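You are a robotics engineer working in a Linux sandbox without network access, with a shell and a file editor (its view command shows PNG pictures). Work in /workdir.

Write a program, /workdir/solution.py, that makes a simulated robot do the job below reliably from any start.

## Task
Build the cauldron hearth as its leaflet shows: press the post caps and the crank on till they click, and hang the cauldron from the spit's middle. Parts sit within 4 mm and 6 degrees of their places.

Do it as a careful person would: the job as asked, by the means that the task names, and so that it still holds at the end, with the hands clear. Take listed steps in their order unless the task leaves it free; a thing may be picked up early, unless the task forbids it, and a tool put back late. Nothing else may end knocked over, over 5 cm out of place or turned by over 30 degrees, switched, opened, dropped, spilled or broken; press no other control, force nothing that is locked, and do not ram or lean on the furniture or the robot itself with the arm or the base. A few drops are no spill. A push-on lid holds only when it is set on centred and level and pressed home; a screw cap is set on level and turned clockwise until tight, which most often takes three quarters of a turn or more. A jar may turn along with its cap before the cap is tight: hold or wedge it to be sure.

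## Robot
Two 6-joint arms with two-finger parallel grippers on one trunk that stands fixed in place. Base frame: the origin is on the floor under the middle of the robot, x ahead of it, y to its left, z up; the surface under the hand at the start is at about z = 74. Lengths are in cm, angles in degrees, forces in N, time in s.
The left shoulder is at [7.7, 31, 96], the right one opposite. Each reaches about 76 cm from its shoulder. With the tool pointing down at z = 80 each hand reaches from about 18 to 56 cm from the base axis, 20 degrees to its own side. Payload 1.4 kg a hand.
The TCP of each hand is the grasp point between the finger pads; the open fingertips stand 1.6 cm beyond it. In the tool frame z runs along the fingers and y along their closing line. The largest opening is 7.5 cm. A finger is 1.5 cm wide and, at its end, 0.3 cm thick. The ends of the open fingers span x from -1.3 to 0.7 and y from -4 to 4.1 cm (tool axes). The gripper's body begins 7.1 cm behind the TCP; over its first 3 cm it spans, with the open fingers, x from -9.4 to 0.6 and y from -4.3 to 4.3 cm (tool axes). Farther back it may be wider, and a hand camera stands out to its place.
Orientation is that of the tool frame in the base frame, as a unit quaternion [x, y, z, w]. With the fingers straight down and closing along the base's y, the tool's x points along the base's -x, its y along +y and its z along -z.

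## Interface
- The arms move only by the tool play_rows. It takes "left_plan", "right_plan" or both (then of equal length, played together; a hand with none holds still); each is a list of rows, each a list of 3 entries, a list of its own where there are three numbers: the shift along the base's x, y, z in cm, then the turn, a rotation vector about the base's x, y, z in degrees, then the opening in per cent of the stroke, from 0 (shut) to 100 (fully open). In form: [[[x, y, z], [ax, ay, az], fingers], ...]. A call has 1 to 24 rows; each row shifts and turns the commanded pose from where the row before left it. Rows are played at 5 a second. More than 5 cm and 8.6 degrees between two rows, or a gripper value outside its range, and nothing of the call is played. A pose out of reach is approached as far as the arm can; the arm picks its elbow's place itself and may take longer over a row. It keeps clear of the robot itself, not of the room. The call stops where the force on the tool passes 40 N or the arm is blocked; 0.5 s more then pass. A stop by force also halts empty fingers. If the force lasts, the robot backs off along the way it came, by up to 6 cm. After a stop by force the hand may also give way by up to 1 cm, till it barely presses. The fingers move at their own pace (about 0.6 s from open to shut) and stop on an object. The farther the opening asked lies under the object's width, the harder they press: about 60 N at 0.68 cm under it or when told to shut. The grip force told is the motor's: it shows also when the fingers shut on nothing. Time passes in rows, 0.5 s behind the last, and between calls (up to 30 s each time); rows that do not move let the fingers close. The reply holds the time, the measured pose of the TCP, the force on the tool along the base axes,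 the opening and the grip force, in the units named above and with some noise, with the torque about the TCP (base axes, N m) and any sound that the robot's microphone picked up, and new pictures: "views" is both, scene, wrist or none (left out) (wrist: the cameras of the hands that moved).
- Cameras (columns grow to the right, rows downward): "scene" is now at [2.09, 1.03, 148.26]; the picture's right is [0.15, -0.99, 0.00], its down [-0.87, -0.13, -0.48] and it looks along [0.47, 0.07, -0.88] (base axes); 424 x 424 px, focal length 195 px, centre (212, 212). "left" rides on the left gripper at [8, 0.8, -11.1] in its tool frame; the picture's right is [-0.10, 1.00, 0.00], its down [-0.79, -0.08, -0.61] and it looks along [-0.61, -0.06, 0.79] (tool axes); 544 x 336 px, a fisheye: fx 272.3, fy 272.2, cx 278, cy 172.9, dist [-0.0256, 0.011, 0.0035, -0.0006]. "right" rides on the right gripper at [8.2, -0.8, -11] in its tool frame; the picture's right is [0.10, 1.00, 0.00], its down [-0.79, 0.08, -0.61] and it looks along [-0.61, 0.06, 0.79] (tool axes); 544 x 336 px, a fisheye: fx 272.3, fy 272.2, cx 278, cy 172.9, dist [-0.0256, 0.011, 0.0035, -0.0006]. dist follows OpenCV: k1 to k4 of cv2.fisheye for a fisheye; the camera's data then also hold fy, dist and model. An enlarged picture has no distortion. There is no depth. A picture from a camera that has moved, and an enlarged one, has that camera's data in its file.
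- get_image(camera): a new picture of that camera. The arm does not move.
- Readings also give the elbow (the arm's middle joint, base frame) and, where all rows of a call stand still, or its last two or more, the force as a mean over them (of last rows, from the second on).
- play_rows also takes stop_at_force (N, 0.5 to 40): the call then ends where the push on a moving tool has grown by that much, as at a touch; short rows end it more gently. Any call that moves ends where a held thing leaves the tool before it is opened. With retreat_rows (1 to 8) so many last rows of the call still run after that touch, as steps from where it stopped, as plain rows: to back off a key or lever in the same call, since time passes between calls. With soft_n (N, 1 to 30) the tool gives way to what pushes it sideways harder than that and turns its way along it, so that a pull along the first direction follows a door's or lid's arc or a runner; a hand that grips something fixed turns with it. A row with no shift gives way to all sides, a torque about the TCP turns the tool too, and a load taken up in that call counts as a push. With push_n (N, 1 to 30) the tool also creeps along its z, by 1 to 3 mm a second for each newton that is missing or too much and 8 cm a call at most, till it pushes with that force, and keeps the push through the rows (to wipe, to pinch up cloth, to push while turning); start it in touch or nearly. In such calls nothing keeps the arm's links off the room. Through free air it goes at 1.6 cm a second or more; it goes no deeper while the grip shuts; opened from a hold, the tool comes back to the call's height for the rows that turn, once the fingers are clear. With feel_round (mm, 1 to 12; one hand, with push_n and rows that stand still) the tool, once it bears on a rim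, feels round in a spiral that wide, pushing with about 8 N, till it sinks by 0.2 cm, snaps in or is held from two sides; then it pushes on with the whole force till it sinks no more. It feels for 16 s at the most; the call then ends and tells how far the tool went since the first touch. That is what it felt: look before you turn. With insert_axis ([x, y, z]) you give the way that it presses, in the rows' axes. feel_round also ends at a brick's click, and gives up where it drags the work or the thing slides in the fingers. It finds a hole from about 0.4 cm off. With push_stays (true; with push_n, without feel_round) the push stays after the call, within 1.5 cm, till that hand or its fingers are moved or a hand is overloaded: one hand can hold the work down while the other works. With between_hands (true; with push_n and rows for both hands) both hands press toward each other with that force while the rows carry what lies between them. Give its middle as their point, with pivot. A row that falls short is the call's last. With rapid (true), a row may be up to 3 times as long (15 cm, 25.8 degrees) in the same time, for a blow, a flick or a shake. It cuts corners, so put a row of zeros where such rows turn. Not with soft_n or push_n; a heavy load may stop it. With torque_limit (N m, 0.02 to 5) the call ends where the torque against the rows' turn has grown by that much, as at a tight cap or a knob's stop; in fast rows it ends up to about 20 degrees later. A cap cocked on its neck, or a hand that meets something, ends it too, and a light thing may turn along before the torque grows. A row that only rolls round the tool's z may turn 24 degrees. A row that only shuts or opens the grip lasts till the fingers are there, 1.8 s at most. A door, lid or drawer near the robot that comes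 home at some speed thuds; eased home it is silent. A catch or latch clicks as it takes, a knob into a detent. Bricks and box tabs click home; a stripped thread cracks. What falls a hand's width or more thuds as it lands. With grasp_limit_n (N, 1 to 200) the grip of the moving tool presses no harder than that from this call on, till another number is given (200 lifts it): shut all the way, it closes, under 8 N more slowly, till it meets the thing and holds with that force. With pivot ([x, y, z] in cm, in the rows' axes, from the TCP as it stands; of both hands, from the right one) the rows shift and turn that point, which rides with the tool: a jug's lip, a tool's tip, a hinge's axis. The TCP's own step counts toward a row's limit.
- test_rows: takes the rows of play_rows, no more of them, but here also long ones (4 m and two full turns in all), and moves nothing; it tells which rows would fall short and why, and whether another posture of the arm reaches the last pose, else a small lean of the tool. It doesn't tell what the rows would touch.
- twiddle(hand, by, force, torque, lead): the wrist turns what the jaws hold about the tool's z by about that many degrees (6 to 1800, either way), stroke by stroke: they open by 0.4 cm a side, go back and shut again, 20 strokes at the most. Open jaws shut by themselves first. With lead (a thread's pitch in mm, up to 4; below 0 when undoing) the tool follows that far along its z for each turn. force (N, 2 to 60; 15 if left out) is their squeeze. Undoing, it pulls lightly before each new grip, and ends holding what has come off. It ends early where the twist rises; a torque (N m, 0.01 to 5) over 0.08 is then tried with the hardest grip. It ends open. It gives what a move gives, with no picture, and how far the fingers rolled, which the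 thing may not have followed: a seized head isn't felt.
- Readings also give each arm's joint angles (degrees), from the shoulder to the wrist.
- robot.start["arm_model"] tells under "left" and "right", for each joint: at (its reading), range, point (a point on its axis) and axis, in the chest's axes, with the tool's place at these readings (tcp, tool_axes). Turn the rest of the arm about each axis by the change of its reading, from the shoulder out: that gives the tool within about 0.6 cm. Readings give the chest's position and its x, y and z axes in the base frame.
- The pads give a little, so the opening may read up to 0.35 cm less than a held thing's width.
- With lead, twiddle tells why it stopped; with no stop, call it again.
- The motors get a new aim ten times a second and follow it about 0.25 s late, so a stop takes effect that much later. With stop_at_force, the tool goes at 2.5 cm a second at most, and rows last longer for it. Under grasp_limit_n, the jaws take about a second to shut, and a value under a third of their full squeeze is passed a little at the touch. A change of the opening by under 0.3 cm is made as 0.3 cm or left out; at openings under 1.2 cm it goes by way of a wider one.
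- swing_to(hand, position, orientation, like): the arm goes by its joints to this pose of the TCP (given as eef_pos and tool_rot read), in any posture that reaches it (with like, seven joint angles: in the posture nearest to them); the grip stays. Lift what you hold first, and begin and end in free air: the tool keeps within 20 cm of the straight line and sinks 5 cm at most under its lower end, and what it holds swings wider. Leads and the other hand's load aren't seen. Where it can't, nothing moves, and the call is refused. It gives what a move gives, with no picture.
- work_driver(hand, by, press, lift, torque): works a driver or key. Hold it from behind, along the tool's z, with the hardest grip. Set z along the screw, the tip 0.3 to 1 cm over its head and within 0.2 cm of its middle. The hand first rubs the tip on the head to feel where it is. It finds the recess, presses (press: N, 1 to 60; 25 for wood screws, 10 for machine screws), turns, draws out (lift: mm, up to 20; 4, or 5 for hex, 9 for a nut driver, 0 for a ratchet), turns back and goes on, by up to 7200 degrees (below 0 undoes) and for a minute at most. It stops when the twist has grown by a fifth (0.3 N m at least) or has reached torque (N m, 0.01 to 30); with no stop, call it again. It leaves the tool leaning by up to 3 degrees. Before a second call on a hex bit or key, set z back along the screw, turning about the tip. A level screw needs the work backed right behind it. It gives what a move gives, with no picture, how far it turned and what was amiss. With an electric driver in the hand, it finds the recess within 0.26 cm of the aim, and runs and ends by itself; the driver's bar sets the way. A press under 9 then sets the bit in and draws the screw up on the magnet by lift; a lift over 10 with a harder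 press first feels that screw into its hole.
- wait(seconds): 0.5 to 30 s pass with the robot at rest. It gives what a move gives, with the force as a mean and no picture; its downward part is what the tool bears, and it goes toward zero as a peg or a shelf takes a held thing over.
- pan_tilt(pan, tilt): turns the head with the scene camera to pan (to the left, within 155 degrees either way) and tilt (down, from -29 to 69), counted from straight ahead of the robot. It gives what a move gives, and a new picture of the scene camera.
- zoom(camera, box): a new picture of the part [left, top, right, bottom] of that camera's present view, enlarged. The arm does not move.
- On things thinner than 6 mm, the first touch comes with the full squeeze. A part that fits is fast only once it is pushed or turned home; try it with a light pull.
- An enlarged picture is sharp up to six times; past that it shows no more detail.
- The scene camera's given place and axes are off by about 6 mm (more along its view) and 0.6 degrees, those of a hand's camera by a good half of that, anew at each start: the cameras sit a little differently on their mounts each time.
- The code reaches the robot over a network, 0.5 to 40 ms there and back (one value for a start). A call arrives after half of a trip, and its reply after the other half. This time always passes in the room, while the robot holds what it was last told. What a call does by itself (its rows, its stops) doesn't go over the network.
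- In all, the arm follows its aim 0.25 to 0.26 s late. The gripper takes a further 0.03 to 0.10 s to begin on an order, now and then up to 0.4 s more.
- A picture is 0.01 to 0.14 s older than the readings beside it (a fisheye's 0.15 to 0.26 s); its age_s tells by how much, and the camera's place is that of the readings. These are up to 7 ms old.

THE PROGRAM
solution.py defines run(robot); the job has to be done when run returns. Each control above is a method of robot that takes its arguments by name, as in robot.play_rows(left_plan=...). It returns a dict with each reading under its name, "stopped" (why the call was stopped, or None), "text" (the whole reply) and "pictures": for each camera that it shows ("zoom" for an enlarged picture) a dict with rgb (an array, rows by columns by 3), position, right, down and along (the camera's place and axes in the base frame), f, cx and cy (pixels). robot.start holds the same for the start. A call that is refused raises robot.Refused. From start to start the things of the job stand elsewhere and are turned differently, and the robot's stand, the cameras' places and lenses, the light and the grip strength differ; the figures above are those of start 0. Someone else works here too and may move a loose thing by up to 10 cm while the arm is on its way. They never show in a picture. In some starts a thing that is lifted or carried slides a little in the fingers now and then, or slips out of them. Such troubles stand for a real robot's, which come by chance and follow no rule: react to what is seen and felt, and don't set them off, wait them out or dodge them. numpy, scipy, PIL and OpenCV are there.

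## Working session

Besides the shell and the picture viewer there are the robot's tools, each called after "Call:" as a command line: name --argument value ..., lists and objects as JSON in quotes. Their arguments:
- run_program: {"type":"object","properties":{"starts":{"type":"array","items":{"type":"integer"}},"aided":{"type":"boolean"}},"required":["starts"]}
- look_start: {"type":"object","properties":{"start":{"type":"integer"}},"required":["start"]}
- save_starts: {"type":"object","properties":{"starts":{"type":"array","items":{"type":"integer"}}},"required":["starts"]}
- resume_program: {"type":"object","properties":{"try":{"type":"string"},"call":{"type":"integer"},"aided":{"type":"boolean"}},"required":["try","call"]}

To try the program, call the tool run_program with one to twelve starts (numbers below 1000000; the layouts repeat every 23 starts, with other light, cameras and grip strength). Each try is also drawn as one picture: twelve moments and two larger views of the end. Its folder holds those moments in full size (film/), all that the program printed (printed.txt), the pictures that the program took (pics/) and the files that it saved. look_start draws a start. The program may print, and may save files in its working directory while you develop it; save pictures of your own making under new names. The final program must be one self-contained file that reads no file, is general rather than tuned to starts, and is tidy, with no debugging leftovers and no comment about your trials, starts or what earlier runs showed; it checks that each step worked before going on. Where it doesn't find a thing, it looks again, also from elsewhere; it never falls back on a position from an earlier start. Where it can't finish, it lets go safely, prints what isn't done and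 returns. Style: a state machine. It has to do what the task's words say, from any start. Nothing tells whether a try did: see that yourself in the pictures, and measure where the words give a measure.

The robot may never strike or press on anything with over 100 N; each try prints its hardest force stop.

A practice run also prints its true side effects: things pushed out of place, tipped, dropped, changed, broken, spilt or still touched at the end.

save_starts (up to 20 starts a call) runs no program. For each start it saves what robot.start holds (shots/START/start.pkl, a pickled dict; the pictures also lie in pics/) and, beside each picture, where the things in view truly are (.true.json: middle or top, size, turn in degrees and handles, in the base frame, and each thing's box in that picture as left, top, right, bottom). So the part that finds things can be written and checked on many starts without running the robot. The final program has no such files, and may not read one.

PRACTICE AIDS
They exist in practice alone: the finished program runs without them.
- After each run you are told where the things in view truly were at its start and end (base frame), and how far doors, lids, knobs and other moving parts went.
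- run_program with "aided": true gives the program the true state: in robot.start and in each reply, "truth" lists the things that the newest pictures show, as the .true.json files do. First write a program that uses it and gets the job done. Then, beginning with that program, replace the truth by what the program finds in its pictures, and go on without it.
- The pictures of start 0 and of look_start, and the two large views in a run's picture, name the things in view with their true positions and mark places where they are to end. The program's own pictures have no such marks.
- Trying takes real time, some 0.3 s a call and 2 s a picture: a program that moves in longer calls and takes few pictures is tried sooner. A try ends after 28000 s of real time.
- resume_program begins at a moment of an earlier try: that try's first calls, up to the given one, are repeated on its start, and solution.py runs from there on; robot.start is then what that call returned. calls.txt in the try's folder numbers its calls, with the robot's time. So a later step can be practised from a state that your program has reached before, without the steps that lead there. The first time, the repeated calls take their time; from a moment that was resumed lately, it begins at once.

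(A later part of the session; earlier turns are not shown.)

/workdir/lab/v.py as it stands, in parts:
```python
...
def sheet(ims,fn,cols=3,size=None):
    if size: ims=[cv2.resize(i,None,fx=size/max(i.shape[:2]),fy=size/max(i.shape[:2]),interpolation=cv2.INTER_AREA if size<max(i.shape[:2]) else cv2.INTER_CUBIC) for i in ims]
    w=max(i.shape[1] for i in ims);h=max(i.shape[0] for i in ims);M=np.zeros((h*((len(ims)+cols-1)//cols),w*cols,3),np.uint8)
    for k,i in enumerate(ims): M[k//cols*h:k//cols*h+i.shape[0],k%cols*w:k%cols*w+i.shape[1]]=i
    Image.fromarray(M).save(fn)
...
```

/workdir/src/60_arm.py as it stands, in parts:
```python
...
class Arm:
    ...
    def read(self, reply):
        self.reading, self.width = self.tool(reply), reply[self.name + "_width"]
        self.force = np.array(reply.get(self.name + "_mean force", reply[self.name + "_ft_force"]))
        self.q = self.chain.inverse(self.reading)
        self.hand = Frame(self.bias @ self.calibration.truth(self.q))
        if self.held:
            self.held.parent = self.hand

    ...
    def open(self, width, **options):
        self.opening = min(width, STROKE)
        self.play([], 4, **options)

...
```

```bash
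cd /workdir && cat lab/dev.py && cat /tmp/st.py && ls runs/037_start115 && grep -n -i "gear" runs/037_start115/full.txt | head -50
```

```text
# ================= development wrapper (not part of the final program)
import pickle,time,os,traceback,sys
from PIL import Image
np.set_printoptions(precision=2,suppress=True,linewidth=190)
NAME={'flame':'flame light','ring':'fire ring','toadstool':'little toadstool','pumpkin':'little pumpkin','cap':'post cap','cauldron':'hook cauldron','log':'fire log','post':'forked post','spit':'spit bar','big gear':'big spit gear','little gear':'little spit gear','crank':'spit crank'}
class D: n=0;arm=None;truth={};log=[];job=None;pics=0;verbose=1;t0=time.time();state='';ctx='';maps=0
def say(*a,v=1):
    line=' '.join(' '.join(('%.2f'%x if isinstance(x,float) else str(x)) for x in a).replace('[ ','[').replace(' ]',']').split())
    open('full.txt','a').write('%d %s\n'%(D.n,line))
    if v<=D.verbose: __import__('builtins').print(D.n,line)
def print(*a): say(*a,v=0)
class Proxy:
    def __init__(s,r): s._r=r;s.start=r.start;s.Refused=r.Refused
    def __getattr__(s,name):
        def f(**kw):
            r=getattr(s._r,name)(**kw);D.n+=1
            if 'truth' in r: D.truth=r['truth']
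            if name=='play_rows':
                extra=[l for l in r['text'].split('\n') if not l.startswith(('left_','right_','chest','head','time','truth','stops so far')) and 'joints allow' not in l]
                if extra: say('  >',' | '.join(extra)[:260],v=2)
            return r
        return f
def true_of(part):
    t=[t for t in D.truth if t['name']==NAME[part.kind.name]]
    return min(t,key=lambda t:np.linalg.norm(t['centre']-part.middle)) if t else None
def vs_truth(part):
    t=true_of(part)
    if not t: return ''
    w=D.job.world;tilt=angle(part.T[:3,2],EZ)
    e=part.middle+D.off-t['centre'];a=D.job.arm if part.parent is not w.slab else D.arm;r=part.middle-(a.hand.T@a.calibration.mount)[:3,3] if a else EZ
    return 'e %s tilt %.1f/%s ray %.1f%%'%(e,tilt,t['tilt'],100*(e@r)/(r@r))
D.off=np.zeros(3)
def draw(view,edges,size=400):
    k=size/max(view.rgb.shape[:2]);im=cv2.resize((255*(view.rgb/255.)**.8).astype(np.uint8),None,fx=k,fy=k,interpolation=cv2.INTER_AREA)
    for e in edges:
        if e.view is view and len(e):
            good=np.abs(e.miss())<1.5 if hasattr(e,'found') else np.ones(len(e),bool)
            for p,g in zip(e.pixels[::2],good[::2]): cv2.circle(im,tuple(np.round(((p+.5)*k-.5)*16).astype(int)),12,(0,255,255) if g else (255,0,255),-1,cv2.LINE_AA,4)
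    cv2.putText(im,'%d %s'%(D.n,D.state),(4,14),0,.45,(255,255,0));return im
def snap(views,bodies):
    os.makedirs('dbg',exist_ok=True)
    for i,v in enumerate(views):
        E=[Edges(v,b,D.job.world.things()) for b in bodies]
        for e in E:
            if len(e): e.measure(3)
        Image.fromarray(draw(v,E)).save('dbg/%04d_%d.jpg'%(D.n,i),quality=88)
def wrap(cls,name):
    def deco(f):
        old=getattr(cls,name);setattr(cls,name,lambda s,*a,**k:f(old,s,*a,**k))
    return deco
@wrap(Arm,'refine')
def _(old,s,views,parts,*a,**k):
    os.makedirs('see',exist_ok=True);V=[]
    for m in views: v=View.__new__(View);v.__dict__=dict(m.__dict__,tone=None);v.__dict__.pop('light',0);V.append(v)
    if D.truth: dump('see/%04d.pkl'%D.n,(s,V,parts,true_of(parts[0]),D.off,D.state))
    D.arm=s;h,l=s.hand.T.copy(),[p.local.copy() for p in parts];r=old(s,views,parts,*a,**k);snap(views,[s.world.slab]+parts)
    x=twist(parts[0].local,l[0]);j=D.job
    say('  see',parts[0].kind.name,np.array(r),'h %.2f'%gap(s.hand.T,h)[0],'p %.2f %.1f'%gap(parts[0].local,l[0]),vs_truth(parts[0]),v=2);return r
@wrap(Arm,'read')
def _(old,s,r):
    old(s,r);j=D.job
    D.log.append((D.n,s.name,D.state,s.q,s.command,s.force,np.array(r[s.name+'_torque']),s.width))
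    if j and D.state=='press' and s is not j.arm: say('   other',twist(s.hand.T,j.anchor)[:3],'F',s.force.round(1),v=3)
    if j and j.part is not None and s.held is j.part and D.state in('insert','push','press','swing','release','hang'):
        T=j.part.kind.nearest(j.seat.T,j.part.T);x=twist(j.part.T@shift(j.seat.tip),T@shift(j.seat.tip))
        say('   at',x[:3],np.degrees(x[3:]).round(1),'F',s.force.round(1),'w',s.width,v=3)
@wrap(Calibration,'learn')
def _(old,s,q,c,cov):
    x=twist(c,s.truth(q)@s.mount);old(s,q,c,cov);say('  cal',q.round(),x[:3],np.degrees(x[3:]),v=3)
def dump(name,obj):
    class P(pickle.Pickler):
        def persistent_id(s,o):
            if isinstance(o,Proxy) or getattr(o,'__name__','')=='f': return ('robot',)
            if isinstance(o,Kind): return ('kind',o.name)
            for k in D.job.world.kinds.values():
                if o is k.shape: return ('shape',k.name)
            if isinstance(o,type) and o.__name__ in globals() and globals()[o.__name__] is o and o.__module__==Frame.__module__: return ('class',o.__name__)
    with open(name,'wb') as f: P(f).dump(obj)
def load(name,robot,K):
    class U(pickle.Unpickler):
        def persistent_load(s,i): return robot if i[0]=='robot' else K[i[1]] if i[0]=='kind' else K[i[1]].shape if i[0]=='shape' else globals()[i[1]]
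    return U(open(name,'rb')).load()
@wrap(Finder,'inspect')
def _(old,s,part):
    D.keep=[];r=old(s,part);say('inspect',part.kind.name,r,np.array(D.last),part.middle.round(1),vs_truth(part),v=2);return r
@wrap(World,'locate')
def _(old,s,part,maps,spot,*a,**k):
    r=D.last=old(s,part,maps,spot,*a,**k)
    if len(maps)>1:
        snap([m.view for m in maps],[part]);os.makedirs('loc',exist_ok=True);V=[]
        for m in maps: v=View.__new__(View);v.__dict__=dict(m.view.__dict__,tone=None);v.__dict__.pop('light',0);V.append(v)
        dump('loc/%04d.pkl'%D.n,(s,part,V,spot,true_of(part),D.off))
    else: say('  guess',part.kind.name,np.array(r),part.middle.round(1),v=3)
    return r
@wrap(Seat,'miss')
def _(old,s,part):
    D.miss=old(s,part)
    if D.state=='check': say('  miss',np.array(D.miss),v=2)
    return D.miss
_plan=plan_pick
def plan_pick(arms,part,seat,*more):
    r=_plan(arms,part,seat,*more)
    if r: a,k,t=r;G=part.kind.grips;say('plan',part.kind.name,a.name,'w',G.widths[k],'pad',carry(G.poses[k,0],(0,0,.9)).round(1),'z',(part.T@G.poses[k,t])[:3,2].round(1),'off',G.stand_offs[k],v=2)
    return r
def run(robot):
    px=Proxy(robot);D.verbose=CFG.get('v',1)
    if CFG.get('resume'):
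        job,name,D.n,D.off=load(CFG['resume'],px,make_kinds());job.__dict__.pop('recover',0);job.__dict__.pop('report',0);job.__dict__.pop('give_up',0);state=getattr(job,CFG.get('state',name))
        fresh=make_seats(job.world)
        for a,b in zip(job.seats,fresh):
            b.part,b.turn,b.clicked=a.part,a.turn,a.clicked
            if a.part: a.part.seat=b
            if job.seat is a: job.seat=b
        job.seats=fresh
        for b in fresh:
            if b.part: b.rest(b.part)
        for k,v in dict(anchor=None,tries=0).items(): job.__dict__.setdefault(k,v)
        job.finder.surveyed=True
        for a in job.arms: a.__dict__.setdefault('grip',None);a.__dict__.setdefault('contact',np.zeros(3))
        job.world.__dict__.setdefault('clicked',False)
    else: job=Job(px);state=job.survey
    D.job=job;os.makedirs('ck',exist_ok=True)
    if 'only' in CFG: job.seats=[s for i,s in enumerate(job.seats) if i in CFG['only']]
    if 'prep' in CFG: state=CFG['prep'](job,state) or state
    def traced(state):
        def f():
            D.state=state.__name__;t=time.time()
            if D.state in CFG.get('stop',()): return None
            if D.state in('choose','inspect','carry','insert','hang','push','recover'): dump('ck/%04d_%s.pkl'%(D.n,D.state),(job,D.state,D.n,D.off))
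            nxt=state()
            if D.state=='survey' and D.truth:
                t0=[t for t in D.truth if t['name']=='spit crank']
                if t0: D.off=np.r_[np.array(t0[0]['centre'][:2])+(1.1,21)-job.world.slab.T[:2,3],0]
            if D.state=='check' and job.part.seat:
                t=true_of(job.part);say('placed',job.part.kind.name,'miss',np.array(D.miss),'true off',(np.array(t['centre'])-D.off-carry(job.seat.T,job.part.shape.centre)).round(1) if t else '','%ds'%(time.time()-D.t0),v=2)
            else: say('-',D.state,'%.0fs'%(time.time()-t),v=2)
            return traced(nxt) if nxt else None
        return f
    job.recover=traced(job.recover)
    job.give_up=traced(job.give_up)
    try: job.run(traced(state))
    except Exception: print(traceback.format_exc()[-1200:])
    pickle.dump(D.log,open('log.pkl','wb'));say('end','%ds'%(time.time()-D.t0))
import glob,re,sys,collections
C=collections.defaultdict(lambda:[0,0]);S=collections.Counter()
for r in sorted(glob.glob('/workdir/runs/%s_*'%sys.argv[1])):
    cur=None;out=[]
    for l in open(r+'/full.txt'):
        if ' plan ' in l: cur=l.strip();n=int(l.split()[0])
        elif cur and ('setback' in l or '- carry' in l or '- push' in l or '- steady' in l or 'left the tool' in l):
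            ok='setback' not in l and 'left the tool' not in l or "can't be put" in l
            k=re.search(r'plan (.*) (left|right) w (\S+)',cur);C[k[1],k[3]][0]+=1;C[k[1],k[3]][1]+=not ok
            if k[1]==sys.argv[2]: out.append(cur[cur.index('pad'):cur.index('off')]+('ok' if ok else l.split(':')[-1][:22].strip()))
            cur=None
        if 'setback' in l: S[re.sub(r'row \d+ \(\w+ hand\)','',l.split('setback:')[1].strip())[:50]]+=1
    print(r[-7:],' | '.join(out))
print(dict(C));print(S.most_common())
calls.txt
ck
dbg
film
film.png
full.txt
loc
log.pkl
pics
printed.txt
see
solution.py
410:523 plan big gear right w 5.03 pad [0. 0. 0.] z [-0. -0. -1.] off 4.50
411:528 see big gear [0. 0.82] h 0.00 p 0.00 0.0 e [0.18 0.12 0. ] tilt 90.2/90 ray -0.3%
412:530 see big gear [0. 0.87] h 0.12 p 0.06 0.0 e [0.22 0.08 0.03] tilt 90.2/90 ray -0.5%
414:537 see big gear [0. 0.85] h 0.04 p 0.02 0.1 e [0.26 0. 0.07] tilt 90.3/90 ray -0.4%
416:541 see big gear [0.9 0.84 0.94] h 0.05 p 0.01 0.1 e [0.11 0. 0.08] tilt 90.2/90 ray -0.2%
418:543 see big gear [0.93 0.85 0.92] h 0.06 p 0.01 0.0 e [0.14 0.04 0.1] tilt 90.0/90 ray -0.1%
420:545 see big gear [0.92 0.85 0.95] h 0.04 p 0.00 0.0 e [0.12 0. 0.07] tilt 90.0/90 ray -0.1%
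432:556 see big gear [0.84 0.85 0.97] h 0.04 p 0.03 0.2 e [0.04 -0.02 0.12] tilt 90.1/90 ray -0.5%
434:556 placed big gear miss [-0.01 0.02 0.17] true off [-0.1 0. -0.1] 874s
436:556 plan little gear right w 3.43 pad [-0.3 0. 0.6] z [-0. 0.6 -0.8] off 3.00
437:560 see little gear [0. 0.92] h 0.01 p 0.00 0.1 e [0.2 -0.2 0.03] tilt 90.3/90 ray -0.3%
438:562 see little gear [0. 0.92] h 0.20 p 0.11 0.4 e [0.26 -0.11 0.05] tilt 90.3/90 ray -0.7%
439:576 setback: the fingers missed the little gear
443:592 inspect little gear True [0.41 0.9] [55.3 -17.1 76.6] e [0.2 0.03 -0.05] tilt 90.3/90 ray 0.1%
445:592 plan little gear right w 3.43 pad [-0.4 0. 0.4] z [-0.1 -0. -1.] off 4.50
446:596 see little gear [0. 0.94] h 0.01 p 0.00 0.2 e [0.27 0.09 0.05] tilt 90.2/90 ray -0.5%
447:598 see little gear [0. 0.92] h 0.03 p 0.02 0.2 e [0.28 0.1 0.06] tilt 90.3/90 ray -0.6%
449:604 see little gear [0. 0.9] h 0.01 p 0.01 0.1 e [0.19 0.05 0.12] tilt 90.3/90 ray -0.8%
451:607 see little gear [0. 0.92 0.91 0. ] h 0.04 p 0.00 0.0 e [0.09 0.03 0.04] tilt 90.5/90 ray 0.4%
453:609 see little gear [0. 0.91 0.86 0.97] h 0.05 p 0.00 0.0 e [0.07 0.04 0.11] tilt 90.4/89 ray 0.1%
456:612 see little gear [0. 0.91 0.83 0.93] h 0.02 p 0.01 0.1 e [0.09 0.02 0.04] tilt 90.2/90 ray 0.4%
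468:623 see little gear [0. 0.87 0.88] h 0.04 p 0.08 1.4 e [0.13 -0.06 0.08] tilt 90.4/90 ray 0.6%
470:623 placed little gear miss [-0.01 0.05 0.68] true off [-0.2 0.1 -0.1] 985s
581:776 see big gear [0.86 0.87 0.99] h 0.18 p 0.21 0.5 e [0.1 -0.08 0.14] tilt 90.2/90 ray -0.5%
582:778 see little gear [0.84 0.67 1. ] h 0.18 p 0.21 1.4 e [0.14 -0.05 0.07] tilt 90.2/90 ray -0.1%
```

```bash
cd /workdir && cat lab/s.py lab/lg.py; python3 lab/lg.py 037_start115 558 578; sed -n 556,580p runs/037_start115/calls.txt | cut -c1-150; ls runs/037_start115/pics | sed -n 1,400p | awk -F_ '$1>545 && $1<600' | head -30; ls runs/037_start115/film
```

```text
import sys
exec(open('/workdir/lab/v.py').read())
r=sys.argv[1];fs=[]
for n in sys.argv[3:]: fs+=sorted(glob.glob(f'{r}/dbg/{int(n):04d}_*.jpg'))
sheet([np.array(Image.open(f)) for f in fs],'/tmp/o.png',int(sys.argv[2]))
import sys
exec(open('/workdir/lab/d.py').read())
L=pickle.load(open(f'/workdir/runs/{sys.argv[1]}/log.pkl','rb'));a,b=map(int,sys.argv[2:4])
for n,arm,st,q,cmd,F,tq,w in L:
    if a<=n<=b:
        T=Chain(1 if arm=='left' else -1).forward(q);x=twist(cmd,T);print(n,arm[0],st,T[:3,3],'lead',x[:3],'F',F.round(1),'w',w)
0 558 r pick [49.37 -13.63 90.99] lead [ 5.49 -5.45 -11.66] F [-4.4 -1.2 -1.] w 4.75
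0 559 r pick [54.83 -18.74 79.65] lead [0.03 -0.34 -0.32] F [-0.8 0.1 0.3] w 4.75
0 561 r pick [54.95 -18.56 78.14] lead [0.48 -0.07 0.6] F [0. -0.1 -0.2] w 4.75
0 563 r pick [55.52 -17.88 78.1] lead [-0.26 -0.1 -0.1] F [-2.1 0.2 0.4] w 4.75
0 564 r pick [55.71 -18. 78.76] lead [-0.32 -0.1 -0.22] F [-0.1 -0. 0.] w 4.75
0 565 r pick [55.19 -17.93 77.96] lead [-0.16 -0.11 -0.21] F [1.6 -0.4 -0.2] w 4.75
0 566 r pick [55.66 -17.94 78.57] lead [-0.45 -0.13 -0.7] F [-2.8 0.2 0.6] w 4.75
0 567 r pick [55.62 -17.93 78.45] lead [-0.47 -0.16 -0.64] F [-1.3 0.2 0.6] w 4.75
0 568 r pick [55.19 -17.92 77.95] lead [-0.03 -0.21 0.06] F [1.1 -0.1 -0.3] w 4.75
0 569 r pick [55.46 -17.94 78.36] lead [-0.18 -0.22 -0.18] F [-1.6 0.1 -0.1] w 4.75
0 570 r pick [55.19 -17.39 77.46] lead [-0.17 0.31 -0.46] F [-0.3 -1.5 0.8] w 4.75
0 571 r pick [55.33 -17.35 77.42] lead [-0.39 0.53 -0.85] F [-0.2 -2.6 1.8] w 4.75
0 572 r pick [55.25 -17.31 77.4] lead [-0.37 0.72 -0.91] F [-1. -3.1 2.1] w 4.75
0 573 r pick [55.38 -16.72 77.21] lead [-0.59 0.32 -0.54] F [0.2 -1.6 1.4] w 4.75
0 574 r pick [55.33 -16.75 77.16] lead [-0.57 0.01 -0.45] F [0.1 -0.7 2.1] w 4.75
0 575 r pick [55.6 -16.75 77.09] lead [-0.65 0.01 -0.34] F [2.5 -1. 1.2] w 3.89
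0 576 r pick [55.6 -16.75 77.09] lead [-0.65 0.01 -0.34] F [2.7 -1. 1.] w 3.89
0 577 r recover [55.61 -16.77 77.07] lead [-0.34 0.11 -0.5] F [-3.7 -1.7 2.6] w 3.86
0 578 r recover [55.52 -16.75 77.13] lead [-0.25 0.09 -0.56] F [-0.4 -1. 2.7] w 4.27
556 968.6 s zoom
557 973.8 s play_rows
558 982.0 s play_rows
559 986.3 s play_rows
560 986.3 s zoom
561 989.0 s play_rows
562 989.0 s zoom
563 990.8 s play_rows
564 992.2 s play_rows
565 993.5 s play_rows
566 994.8 s play_rows
567 996.2 s play_rows
568 997.5 s play_rows
569 998.9 s play_rows
570 1000.6 s play_rows
571 1002.1 s play_rows
572 1003.4 s play_rows
573 1004.9 s play_rows
574 1006.2 s play_rows
575 1012.3 s play_rows
576 1013.5 s play_rows
577 1014.8 s play_rows
578 1016.2 s play_rows
579 1018.3 s play_rows
580 1019.9 s play_rows
546_zoom.json
546_zoom.png
548_zoom.json
548_zoom.png
551_zoom.json
551_zoom.png
556_zoom.json
556_zoom.png
573_zoom.json
573_zoom.png
578_zoom.json
578_zoom.png
580_zoom.json
580_zoom.png
587_zoom.json
587_zoom.png
591_zoom.json
591_zoom.png
592_zoom.json
592_zoom.png
594_zoom.json
594_zoom.png
596_zoom.json
596_zoom.png
00_0s.png
01_44s.png
02_102s.png
03_153s.png
04_228s.png
05_322s.png
06_501s.png
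07_691s.png
08_853s.png
09_998s.png
10_1233s.png
11_1417s.png
```

```bash
cd /workdir && python3 - <<'E'
exec(open('/workdir/lab/v.py').read())
r='runs/037_start115/'
ims=[np.array(Image.open(r+'pics/%s_zoom.png'%n).convert('RGB').resize((500,500))) for n in ('573','578','580','587','591','592')]
sheet(ims,'/tmp/o.png',3)
E
head -c 600 runs/037_start115/pics/573_zoom.json; grep -n "zoom" runs/037_start115/calls.txt | sed -n 1,400p | awk -F: '$1>550 && $1<600'
```

```text
{"position": [35.11, -5.23, 98.44], "right": [0.12, 0.9905, 0.0667], "down": [0.1922, -0.0891, 0.9773], "along": [0.974, -0.1045, -0.2011], "f": 1268.4, "cx": 271.8, "cy": 466.0, "age_s": 0.185}556:556 968.6 s zoom
560:560 986.3 s zoom
562:562 989.0 s zoom
584:584 1031.4 s zoom
586:586 1034.5 s zoom
590:590 1047.1 s zoom
592:592 1053.5 s zoom
596:596 1073.0 s zoom
598:598 1075.2 s zoom
```

View /tmp/o.png

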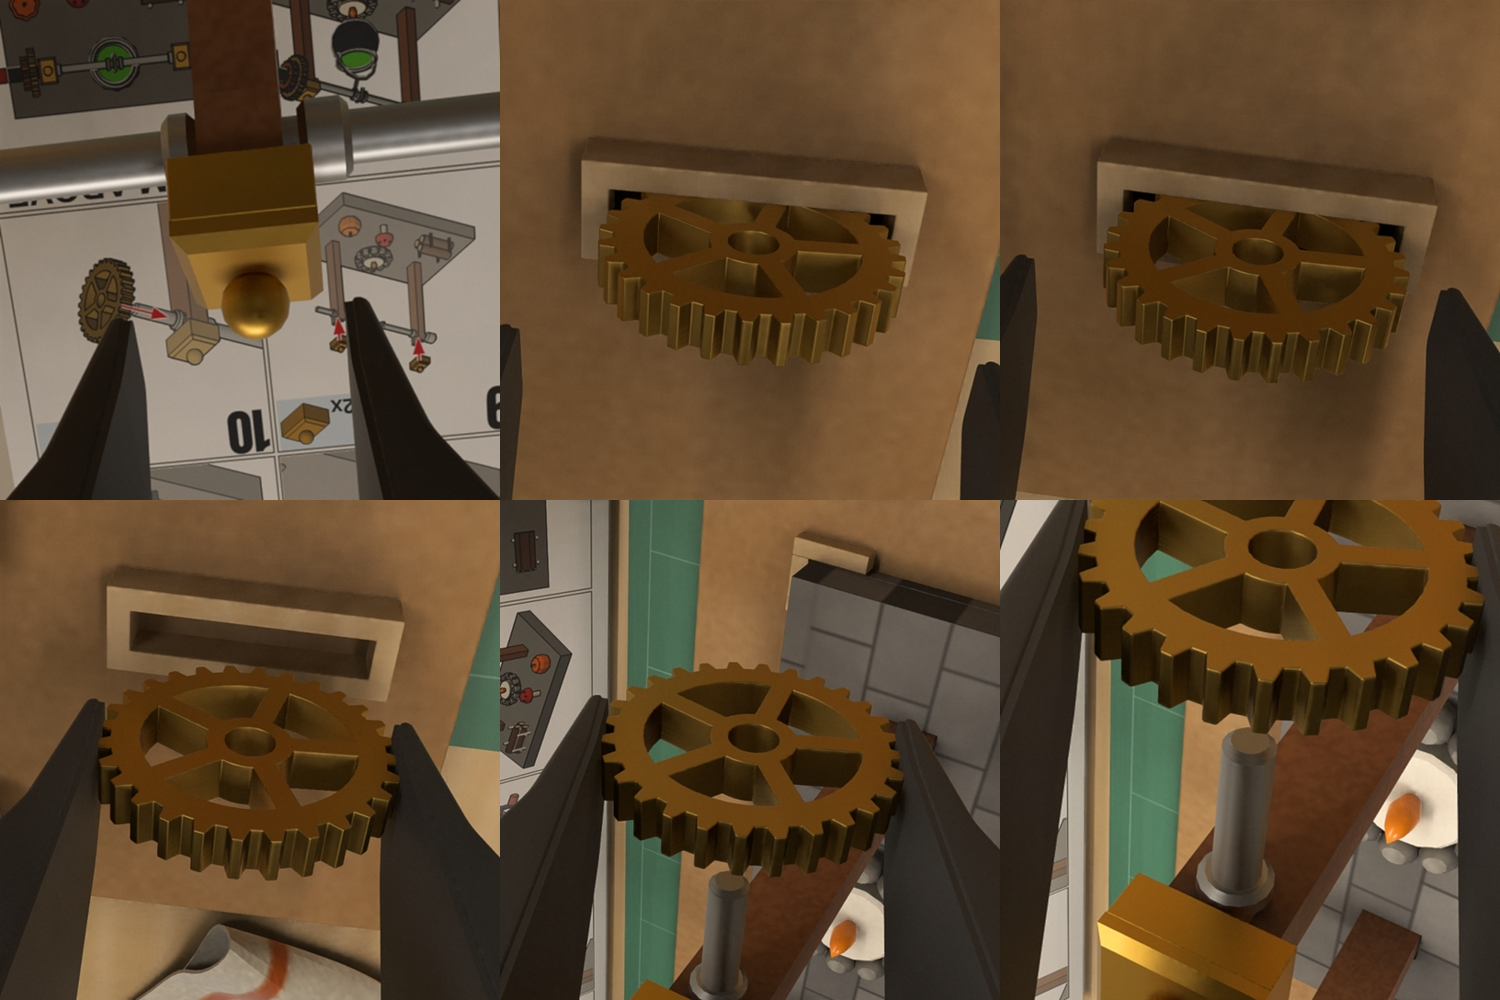

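```bash
cd /workdir && python3 lab/s.py runs/037_start115 3 560 562 596 598 604 592
```

```text
(no output)
```

View /tmp/o.png

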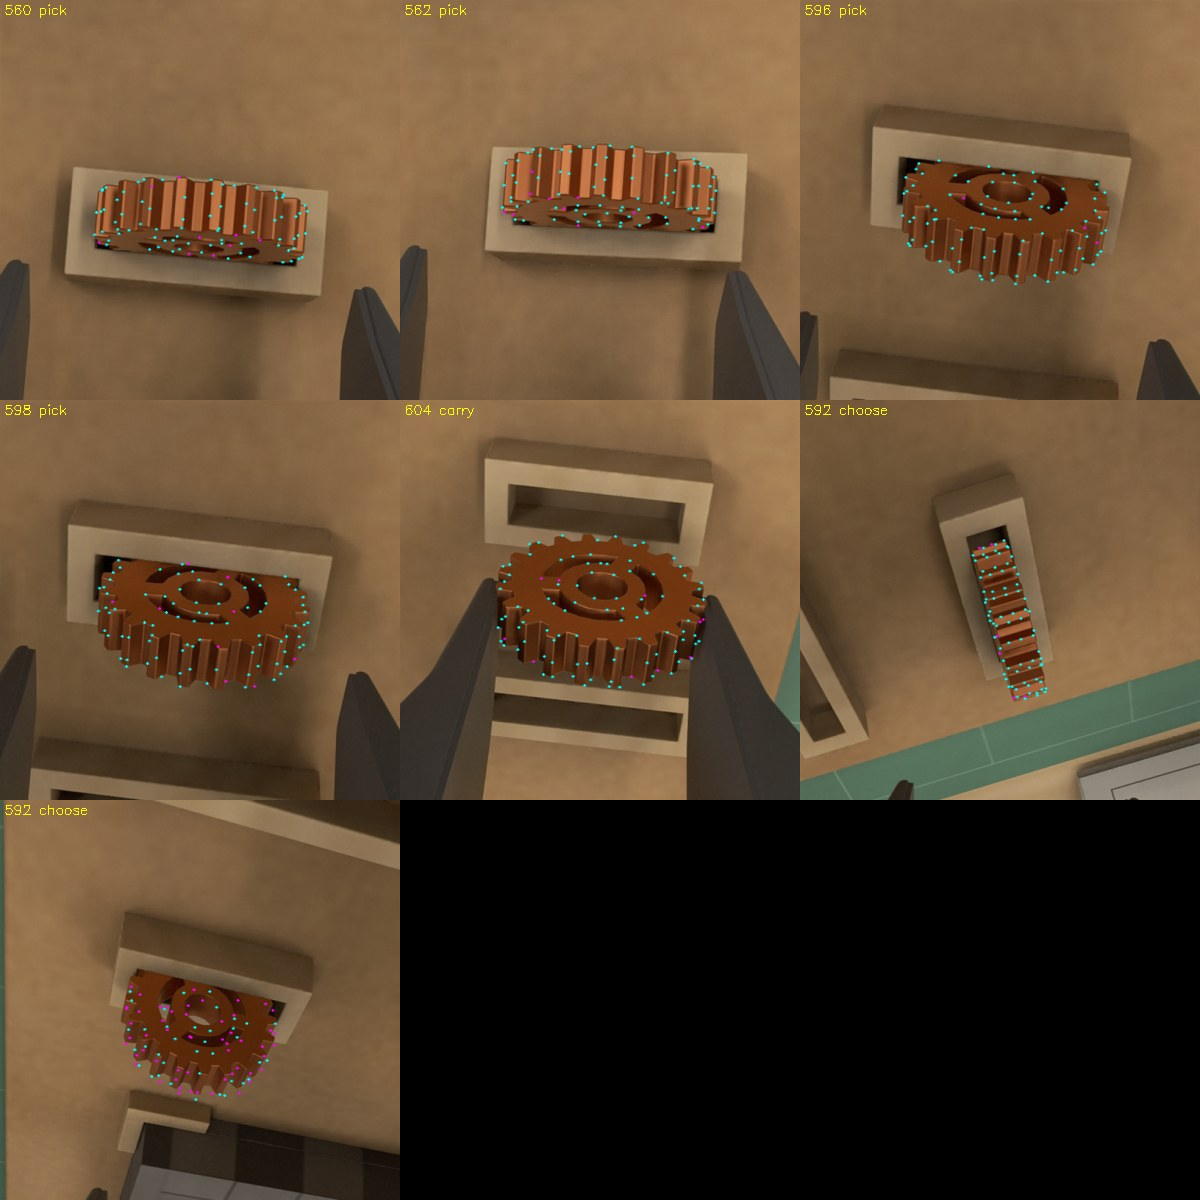

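```bash
cd /workdir && cat lab/why.py lab/d.py lab/ed.py; ls runs; ls runs/037_start115/ck | grep choose | tr '\n' ' '; sed -n 1,296p src/35_world.py
```

```text
exec(open('/workdir/lab/d.py').read())
def ck(run,n,st='choose'):
    f=[f for f in sorted(glob.glob(f'/workdir/runs/{run}/ck/*_{st}.pkl')) if int(f.split('/')[-1][:4])<=n][-1]
    job=load(f,None,K)[0];return job
def why(job,part=None,seat=None):
    part=part or job.part;seat=seat or job.seat;G=part.kind.grips
    print(part.kind.name,part.middle,'axis',part.T[:3,2],'grips',G.poses.shape[:2])
    for a in job.arms:
        sp=Space(a,[part],alone=True,lenient=True);H=(part.T@G.poses).reshape(-1,4,4);w=np.repeat(G.widths,G.poses.shape[1]);q=a.calibration.posture(H)
        r=leeway(q)>0.5;b=r.copy();b[r]=off_body(a.chain,q[r],w[r]+1.4)>0.1
        room=np.full(len(H),-9.);room[b]=sp.rooms(H[b],q[b],w[b]+1.4,2).min(0)
        lift=[shift(0,0,h)@part.T for h in (0,1.5,3)];c=G.costs(sp,lift,TAKE_SLACK);pl=seat.costs(G,sp)[0]
        print(a.name,'reach',r.sum(),'body',b.sum(),'room',(room>-.2).sum(),'best room',room.max(),'picks',np.isfinite(c).sum(),c.min(),'places',np.isfinite(pl).sum(),'both',np.isfinite(c.min(1)+pl).sum())
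exec(open('/workdir/lab/v.py').read())
import os;os.chdir('/tmp')
_src=open('/workdir/lab/dev.py').read()
exec(_src[:_src.index('def wrap(')].replace('def draw(','def ddraw(').replace('(draw(v,E))','(ddraw(v,E))'))
exec(_src[_src.index('def load(name'):_src.index("@wrap(Finder,'inspect')")])
K=make_kinds()
def retone(V):
    for v in V: v.tone=np.log(cv2.GaussianBlur(v.rgb.astype(np.float32),(0,0),0.8)+14)@TINTS.T
    return V
def over(views,bodies,world,size=400):
    out=[]
    for v in views:
        E=[Edges(v,b,world.things()) for b in bodies]
        for e in E:
            if len(e): e.measure(3)
        out.append(ddraw(v,E,size))
    return out
import json
def mosaic(run,first=0):
    F=sorted(glob.glob(run+'/pics/*zoom.png'),key=lambda f:int(f.split('/')[-1].split('_')[0]))[first:first+6]
    c=json.load(open(F[0][:-3]+'json'));I=[np.array(Image.open(f).convert('RGB')) for f in F]
    c['rgb']=np.vstack([np.hstack(I[:3]),np.hstack(I[3:])]);return View('scene',c,Frame(camera_pose(c)))
def truth0(layout): return json.load(open(f'/workdir/shots/{layout}/pics/000_scene.true.json'))['things']
def pic(run,call):
    Z=[int(l.split()[0]) for l in open(run+'/calls.txt') if l.strip().endswith('zoom')]
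    f=sorted(glob.glob(run+'/pics/*zoom.png'),key=lambda f:int(f.split('/')[-1].split('_')[0]))[Z.index(call)]
    c=json.load(open(f[:-3]+'json'));c['rgb']=np.array(Image.open(f).convert('RGB'));return c
def hview(run,call,arm):
    v=View(arm.name,pic(run,call),Frame(arm.calibration.mount,arm.hand),arm.screens(0.1)+arm.other.screens(0.4));v.doubt=arm.calibration.doubt(arm.q);return v
def see(run,n):
    arm,V,parts,t,off,st=load('/workdir/runs/%s/see/%04d.pkl'%(run,n),None,K);return arm,retone(V),parts,t,off
def sub(fn,a,b,c=1):
    fn=[f for f in __import__('glob').glob('/workdir/src/*.py') if fn in f][0] if '/' not in fn else fn
    s=open(fn).read();assert a in s,(fn,a);open(fn,'w').write(s.replace(a,b,c))
def cut(fn,a,b,new):
    fn=[f for f in __import__('glob').glob('/workdir/src/*.py') if fn in f][0] if '/' not in fn else fn
    s=open(fn).read();i=s.index(a);j=s.index(b,i) if b else len(s);open(fn,'w').write(s[:i]+new+s[j:])
002_start0
003_start0
004_start0
005_start30
005_start7
006_start7
007_start7
008_start7
009_start7
010_start7
011_start7
012_start7
013_start23
013_start24
013_start25
013_start26
013_start27
013_start28
013_start29
013_start30
013_start31
013_start32
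013_start33
013_start34
014_start7
015_start7
016_start3
017_start3
018_start3
019_start3
020_start3
021_start3
022_start3
023_start3
024_start3
025_start3
026_start3
027_start3
028_start23
028_start27
028_start28
028_start32
029_start27
030_start7
031_start46
031_start47
031_start48
031_start52
031_start53
031_start54
032_start49
032_start50
032_start51
032_start55
032_start56
032_start57
032_start70
032_start75
033_start51
033_start55
033_start70
033_start72
033_start75
033_start77
034_start92
034_start93
034_start94
034_start95
034_start96
034_start97
035_start92
036_start100
036_start101
036_start102
036_start103
036_start98
036_start99
037_start100
037_start102
037_start103
037_start115
037_start116
037_start117
037_start118
037_start119
0082_choose.pkl 0113_choose.pkl 0150_choose.pkl 0181_choose.pkl 0215_choose.pkl 0246_choose.pkl 0298_choose.pkl 0331_choose.pkl 0365_choose.pkl 0398_choose.pkl 0438_choose.pkl 0481_choose.pkl 0523_choose.pkl 0556_choose.pkl 0586_choose.pkl 0623_choose.pkl 0714_choose.pkl 0751_choose.pkl # ---------------------------------------------------------------- what stands on the table

SLAB_TOP, RELIEF_CELL = 77.1, 0.1
KEY_HEIGHTS = {"brew": 2.3, "black": 0.0}
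BRICK_STEPS = ((0, 1.5), (0, 3), (2.2, 0), (2.2, 1.5), (2.2, -1.5), (4.4, 0))
LEAFLET_SIZE, LEAFLET_LEAN = (42.0, 30.5), 27.0


def varied(worth, ways, n):
    """The n best, counting against each the better ones that lie the same way up."""
    order = np.argsort(-worth)
    way = ways[order]
    rank = np.array([(way[:i] == w).sum() for i, w in enumerate(way)])
    return order[np.argsort(0.02 * rank - worth[order])[:n]]


def relief(blocks):
    """A map of heights round the slab, with some upright blocks on the table."""
    steps = np.arange(-36 + RELIEF_CELL / 2, 36, RELIEF_CELL)
    heights = np.full((len(steps), len(steps)), TABLE_Z)
    for block in blocks:
        low, high = block.points.min(0), block.points.max(0)
        inside = np.ix_(*[(steps > low[k]) & (steps < high[k]) for k in (0, 1)])
        heights[inside] = np.maximum(heights[inside], high[2])
    return heights


class Part(Frame):
    """A part of the kit; its parent is the slab, or the hand that holds it."""

    def __init__(self, kind, parent, local=None):
        super().__init__(pose() if local is None else local, parent, kind.shape, 0.05)
        self.kind, self.seat, self.backing = kind, None, 0.0
        self.found = self.sure = local is not None
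        self.doubt = spread((0.3, 0.3, 0.05), (0.5, 0.5 if kind.name == "post" else 4, 3))

    @property
    def middle(self):
        return carry(self.T, self.shape.centre)


class World:
    """The slab, the things fixed around it and the parts."""

    def __init__(self, kinds):
        self.kinds, self.rng, self.tones = kinds, np.random.default_rng(0), {}
        self.clicked = False
        self.slab = slab = Frame(shift(45, 0, SLAB_TOP), shape=slab_shape())
        self.holders = [Frame(pose(), slab, shape, 0.1) for shape in holder_shapes()]
        self.relief = relief([box(*BOARD_EDGES, (TABLE_Z, BOARD_Z), "board"), slab.shape.solids[0]]
                             + [holder.shape.solids[0] for holder in self.holders])
        width, height = LEAFLET_SIZE
        self.leaflet = Frame(pose(turn(EY, LEAFLET_LEAN), (16, 0, TABLE_Z)), slab,
                             Shape([box((0, 0.4), (-width / 2, width / 2), (0, height), "paper")]), 0.3)
        racked = [("post", np.eye(3), (7.8, 30, BOARD_Z)), ("post", turn(EZ, 90), (7.8, 24.2, BOARD_Z)),
                  ("spit", turn(EY, 90), (-3, -30, -0.6)), ("crank", ALONG_Y, (-2.5, -19, -1.4)),
                  ("big gear", ALONG_Y, (7, -23.9, 0.3)), ("little gear", ALONG_Y, (7, -18.4, -0.45))]
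        racked += [("log", turn(EZ, 12 * k) @ ALONG_Y, (-13.8, 9.5 * k, -1.5)) for k in (1, 0, -1)]
        self.parts = [Part(kinds[name], slab, pose(R, p)) for name, R, p in racked]
        self.parts += [Part(kinds[name], slab)
                       for name in ("cauldron", "pumpkin", "toadstool", "cap", "cap", "flame", "ring")]

    def things(self, but=None):
        """All that may hide something or be in the way, the robot aside."""
        return [self.slab, self.leaflet] + self.holders + [p for p in self.parts if p.found and p is not but]

    def headroom(self):
        """How high the parts may stand whose places aren't known."""
        return max([p.kind.height for p in self.parts if not p.found], default=0.0)

    def level(self, points):
        """Height of the table, the board, the slab or a holder under these points."""
        cells = (carry(inverse(self.slab.T), points)[..., :2] / RELIEF_CELL + len(self.relief) / 2).astype(int)
        cells = np.clip(cells, 0, len(self.relief) - 1)
        return SLAB_TOP + self.relief[cells[..., 0], cells[..., 1]]

    def on_table(self, points):
        x, y, _ = np.moveaxis(carry(inverse(self.slab.T), points), -1, 0)
        behind = carry(inverse(self.leaflet.T), points)
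        screened = (behind[..., 0] > -0.5) & (np.abs(behind[..., 1]) < LEAFLET_SIZE[0] / 2 + 3)
        return (x > TABLE_FRONT - 0.5) & (x < 30) & (np.abs(y) < 56) & ~screened

    def balance(self, view, usual):
        """The tone that the board has in this view, judged from all the bare ground in it."""
        pixels = np.stack(np.meshgrid(*[np.linspace(8, n - 8, 22) for n in view.size]), -1).reshape(-1, 2)
        pixels = pixels[view.rays(pixels)[:, 2] < -0.15]
        tones = []
        for colour, z in (("slab", 0), ("board", BOARD_Z), ("table", TABLE_Z)) if len(pixels) else ():
            points = view.at_height(pixels, SLAB_TOP + z + 0.1)
            x, y, _ = carry(inverse(self.slab.T), points).T
            use = (np.abs(self.level(points) - SLAB_TOP - z) < 0.1) & self.on_table(points)
            use &= (colour != "table") | (np.abs(y) > 33) | (x > 15)
            use[use] = ~view.hidden(points[use], self.things())
            if use.any():
                tones += list(view.sample(pixels[use]) - PALETTE[colour][0])
        tones = np.reshape(tones, (-1, 3))
        if usual is not None:
            tones = tones[np.abs(tones - usual)[:, 1:].max(1) < 0.15]
        if len(tones) < 25:
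            return usual
        return np.float32([np.percentile(tones[:, 0], 65), *np.median(tones[:, 1:], axis=0)])

    def colours(self, view, part=None):
        if view.balance is None:
            view.balance = self.balance(view, self.tones.get(view.source))
            self.tones.setdefault(view.source, view.balance)
        return Colours(view, self.things(part)[1:], self.slab)

    def find_slab(self, view):
        """Lay the slab on the dark grey oblong that its edges and joints fit best."""
        steps = np.arange(-80, 81) / 2
        grid = np.stack(np.meshgrid(steps, steps, [0.0], indexing="ij"), -1)[:, :, 0]
        guesses, given = [], view.camera.T
        for yaw in range(-30, 31, 6):
            points = carry(pose(turn(EZ, yaw), (45, 0, SLAB_TOP)), grid)
            warmth = view.sample(view.project(points)).sum(2)
            contrast = cv2.blur(warmth, (61, 43)) - cv2.blur(warmth, (49, 31))
            contrast[np.hypot(grid[..., 0], grid[..., 1]) > 25] = -9
            best = np.unravel_index(contrast.argmax(), contrast.shape)
            guesses.append((-contrast[best], yaw, points[best]))
        for _, yaw, point in sorted(guesses, key=lambda g: g[0])[:5]:
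            self.slab.T, view.camera.T = pose(turn(EZ, yaw), point), given
            free = [Free(self.slab, spread((2, 2, 0.001), (0.001, 0.001, 5))), Free(view.camera, spread(0.6, 0.2))]
            for reach in (27, 9):
                edges = [Edges(view, self.slab, [])]
                take_shift(edges, best_shift(edges, reach), free[0])
            if fit([(view, self.slab)], free, [], (10, 8, 6, 4, 3, 2), 700)[0].support() > 0.6:
                return True
        return False

    def find_camera(self, view, far_off):
        """The support, pose and covariance of the camera that has this view of the slab.

        The joints look alike a brick farther on, so a camera that may be far off is tried there too."""

        def settle(T, reaches):
            view.camera = Frame(T)
            free = Free(view.camera, spread(1, 4))
            for reach in reaches:
                edges = [Edges(view, self.slab, [])]
                take_shift(edges, best_shift(edges, reach), free)
            edges = fit([(view, self.slab)], [free], self.things(), (12, 9, 7, 5, 3, 2), 600)
            return support(edges), view.camera.T, free.covariance

        given = view.camera.T
        fits = [settle(given, (20, 9))]
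        if far_off:
            fits += [settle(given @ pose(turn(EZ, roll)), (60, 9)) for roll in range(-8, 9, 2)]
        for _ in range(3 * far_off):
            backing, best, _ = max(fits, key=lambda f: f[0])
            fits += [settle(shift(k * self.slab.T[:3, :2] @ step) @ best, ()) for step in BRICK_STEPS for k in (1, -1)]
            if max(f[0] for f in fits) < backing + 0.03:
                break
        return max(fits, key=lambda f: f[0])

    def find_leaflet(self, view):
        """Stand the leaflet where pale paper meets the table along its foot and its lower sides."""
        half = LEAFLET_SIZE[0] / 2
        border = [(0, y, 0, 0, -1) for y in np.linspace(1 - half, half - 1, 14)]
        border = np.array(border + [(0, k * half, z, k, 0) for k in (1, -1) for z in np.arange(1, 8)])
        outward = np.c_[np.zeros(len(border)), border[:, 3:]]
        places = np.stack(np.meshgrid(np.arange(13, 30, 0.5), np.arange(-16, 16, 0.5), [TABLE_Z]), -1).reshape(-1, 3)
        strange = np.minimum(np.linalg.norm((view.tone - view.balance - np.float32(PALETTE["slab"][0]))[..., 1:], axis=2), 0.3)
        best = (-np.inf, None)
        for yaw in range(-24, 25, 2):
            R = turn(EZ, yaw) @ turn(EY, LEAFLET_LEAN)
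            outside, inside = [view.sample(view.project(carry(self.slab.T, places[:, None] + (border[:, :3] + k * outward) @ R.T)),
                                           strange).sum(1) for k in (0.5, -0.5)]
            i = (outside - inside).argmax()
            best = max(best, (outside[i] - inside[i], pose(R, places[i])), key=lambda b: b[0])
        self.leaflet.local = best[1]

    def drop(self, kind, R, p):
        """The same poses, lowered or raised till they rest on the ground, and how odd each would be."""
        points = kind.skin.points[::2] @ R.transpose(0, 2, 1) + p[:, None]
        level = self.level(points)
        slant = np.arccos(np.minimum((R[:, 2] @ kind.ups.T).max(1), 1))
        oddness = np.minimum(slant / 0.3, 1) * np.where(np.ptp(level, axis=1) > 0, 0.02, 0.12)
        oddness += 0.06 * (R[:, 2] @ kind.rests[0] < 0.8) * kind.stands
        return p + np.outer((level - points[..., 2]).max(1), EZ), oddness

    def search(self, part, maps, spot, reach=0.8):
        """The few poses of a part about a spot that best agree with the colours in some views."""
        kind, rng = part.kind, self.rng
        centre = kind.shape.centre

        def rate(R, middle, lift, blur):
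            p, oddness = self.drop(kind, R, middle - R @ centre)
            p = p + np.outer(lift, EZ)
            worth = sum(m.score(kind.skin, R, p, blur)[0] for m in maps) / len(maps) / kind.skin.area
            return worth - oddness - 0.15 * lift, p

        R = [turn(EZ, rng.uniform(0, 360)) @ turn_onto(kind.rests[i % len(kind.rests) * (i % 3 > 0)], EZ)
             for i in range(500)]
        R = np.concatenate([R, Rotation.random(400, rng).as_matrix()])
        middle, lift = spot + rng.normal(0, reach / 2, (len(R), 3)), np.zeros(len(R))
        worth, p = rate(R, middle, lift, 0.4)
        for keep, size, blur in ((48, 1.0, 0.3), (32, 0.7, 0.3), (24, 0.5, 0.15), (16, 0.3, 0.1), (12, 0.2, 0.0),
                                 (12, 0.1, 0.0), (12, 0.05, 0.0)):
            best = np.repeat(varied(worth, kind.way_up(R), keep), 30)
            noise = rng.normal(0, size, (len(best), 7)) * (np.arange(len(best)) % 30 > 0)[:, None]
            noise[:, 3:5] *= rng.random((len(best), 1)) < 0.5
            R = Rotation.from_rotvec(noise[:, 3:6] * 0.6 / max(1, kind.shape.radius / 4)).as_matrix() @ R[best]
            middle = middle[best] + noise[:, :3] * 0.7
            lift = np.maximum(lift[best] + 0.6 * noise[:, 6] * (len(maps) > 1), 0)
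            worth, p = rate(R, middle, lift, blur)
            best = worth.reshape(-1, 30).argmax(1) + 30 * np.arange(keep)
            R, middle, lift, worth, p = R[best], middle[best], lift[best], worth[best], p[best]
        poses = []
        for i in np.argsort(-worth):
            T = pose(R[i], p[i])
            if worth[i] > 0.1 and worth[i] > worth.max() - 0.15 and all(kind.apart(T, U) > 0.3 for U in poses):
                poses.append(T)
        return poses[:6]

    def leanings(self, kind, T, maps):
        """Poses about T, tilted this way and that, which agree with the colours in some views."""
        R = Rotation.from_rotvec(self.rng.normal(0, 0.25, (600, 3))).as_matrix() @ T[:3, :3]
        middles = carry(T, kind.shape.centre) + self.rng.normal(0, 0.25, (len(R), 3))
        p = self.drop(kind, R, middles - R @ kind.shape.centre)[0]
        return pose(R, p)[np.argsort(-sum(m.score(kind.skin, R, p)[0] for m in maps))[:50]]

    def overturnings(self, part, T, views):
        """The few ways to point a round part's axis, about its bulk at T, that bring its edges near those in some views."""
        skin = part.kind.skin
        bulk = skin.points[skin.colours == part.kind.keys[0]].mean(0)
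        R = np.array([turn_onto(EZ, axis) for axis in directions(500)])
        poses, worth = pose(R, carry(T, bulk) - R @ bulk), []
        for part.T in poses:
            edges = [Edges(view, part, [], 70) for view in views]
            for e in filter(len, edges):
                e.measure(12)
            worth.append(support(edges, 0.1))
        return poses[np.argsort(worth)[-8:]]

    def flips(self, part, views, hands=()):
        """Turn a part the other way round if the views clearly speak for that; tells whether it did."""
        flip, before, evidence = part.kind.flip, part.local, []
        if flip is None:
            return False
        for part.local in (before, before @ flip):
            edges = fit([(v, part) for v in views], [Free(part, spread(0.2, 4)), *hands], self.things(), (8, 5, 3), 500)
            evidence.append(sum(e.evidence(flip) + 6 * e.support() for e in edges if len(e)))
            for hand in hands:
                hand.reset()
        flipped = evidence[1] > evidence[0] + 0.65
        if not flipped:
            part.local = before
        return flipped

    def locate(self, part, maps, spot, guesses=(), reach=0.8):
        """Set a part to its likeliest pose about a spot; returns its colour agreement and edge support."""
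        views, others = [m.view for m in maps], self.things(part)
        hands = [Free(view.camera.parent, view.doubt) for view in views[1:]]

        def settle(T):
            part.T = T
            free = Free(part, spread((0.3, 0.3, 0.1 * len(maps)), 6))
            edges = fit([(v, part) for v in views], [free] + hands, others, (12, 8, 5, 3)[-2 - len(maps):], 200)
            R, p = part.T[None, :3, :3], part.T[None, :3, 3]
            area, whole = np.sum([m.score(part.kind.skin, R, p) for m in maps], axis=0).ravel()
            backing = support(edges) * min(1, 1.5 * sum(map(len, edges)) / (sum(e.own for e in edges) + 1))
            points = carry(part.T, part.kind.skin.points)
            sunk = (np.minimum(self.level(points), SLAB_TOP + BOARD_Z) - points[:, 2]).max()
            backing -= 0.3 * np.clip(sunk - 0.35, 0, 0.6)
            oddness = self.drop(part.kind, R, p)[1][0]
            worth = area / len(maps) / part.kind.skin.area + 0.5 * len(maps) * backing - oddness
            result = worth, area / whole, backing, part.T, free.covariance + spread(0.2, 2)
            for hand in hands:
                hand.reset()
            return result

        fits = [(-9, 0.0, 0.0, part.T, part.doubt)] + [settle(T) for T in [*guesses, *self.search(part, maps, spot, reach)]]
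        _, _, backing, T, _ = max(fits, key=lambda f: f[0])
        if hands and backing > 0.2:
            fits += [settle(T @ pose(turn(EZ, a))) for a in part.kind.phases]
            if part.kind.round and backing < 0.7:
                fits += [settle(U) for U in self.overturnings(part, T, views)]
            for leaning in self.leanings(part.kind, T, maps):
                _, _, backing, best, _ = max(fits, key=lambda f: f[0])
                if backing < 0.75:
                    fits += [settle(leaning), settle(nudge(best, self.rng.normal(0, 0.08, 6)))]
        _, agreement, backing, part.T, part.doubt = max(fits, key=lambda f: f[0])
        if hands and self.flips(part, views, hands):
            _, agreement, backing, part.T, part.doubt = settle(part.T)
        rivals = [p for p in self.parts if p.found and p is not part and (p.kind is part.kind or not p.seat)]
        vacant = all(np.linalg.norm(p.middle - part.middle) > 1.2 for p in rivals)
        return agreement, backing * (vacant and self.on_table(part.middle))

    def spots(self, part, colours):
        """Places in a view where a part may lie, the likeliest first."""
        kind = part.kind
        spots = [s for key in kind.keys for s in colours.spots(key, SLAB_TOP + KEY_HEIGHTS.get(key, -1.1), kind.skin.area)]
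        return [point for _, point in sorted(spots, key=lambda s: -s[0]) if self.on_table(point)]
```

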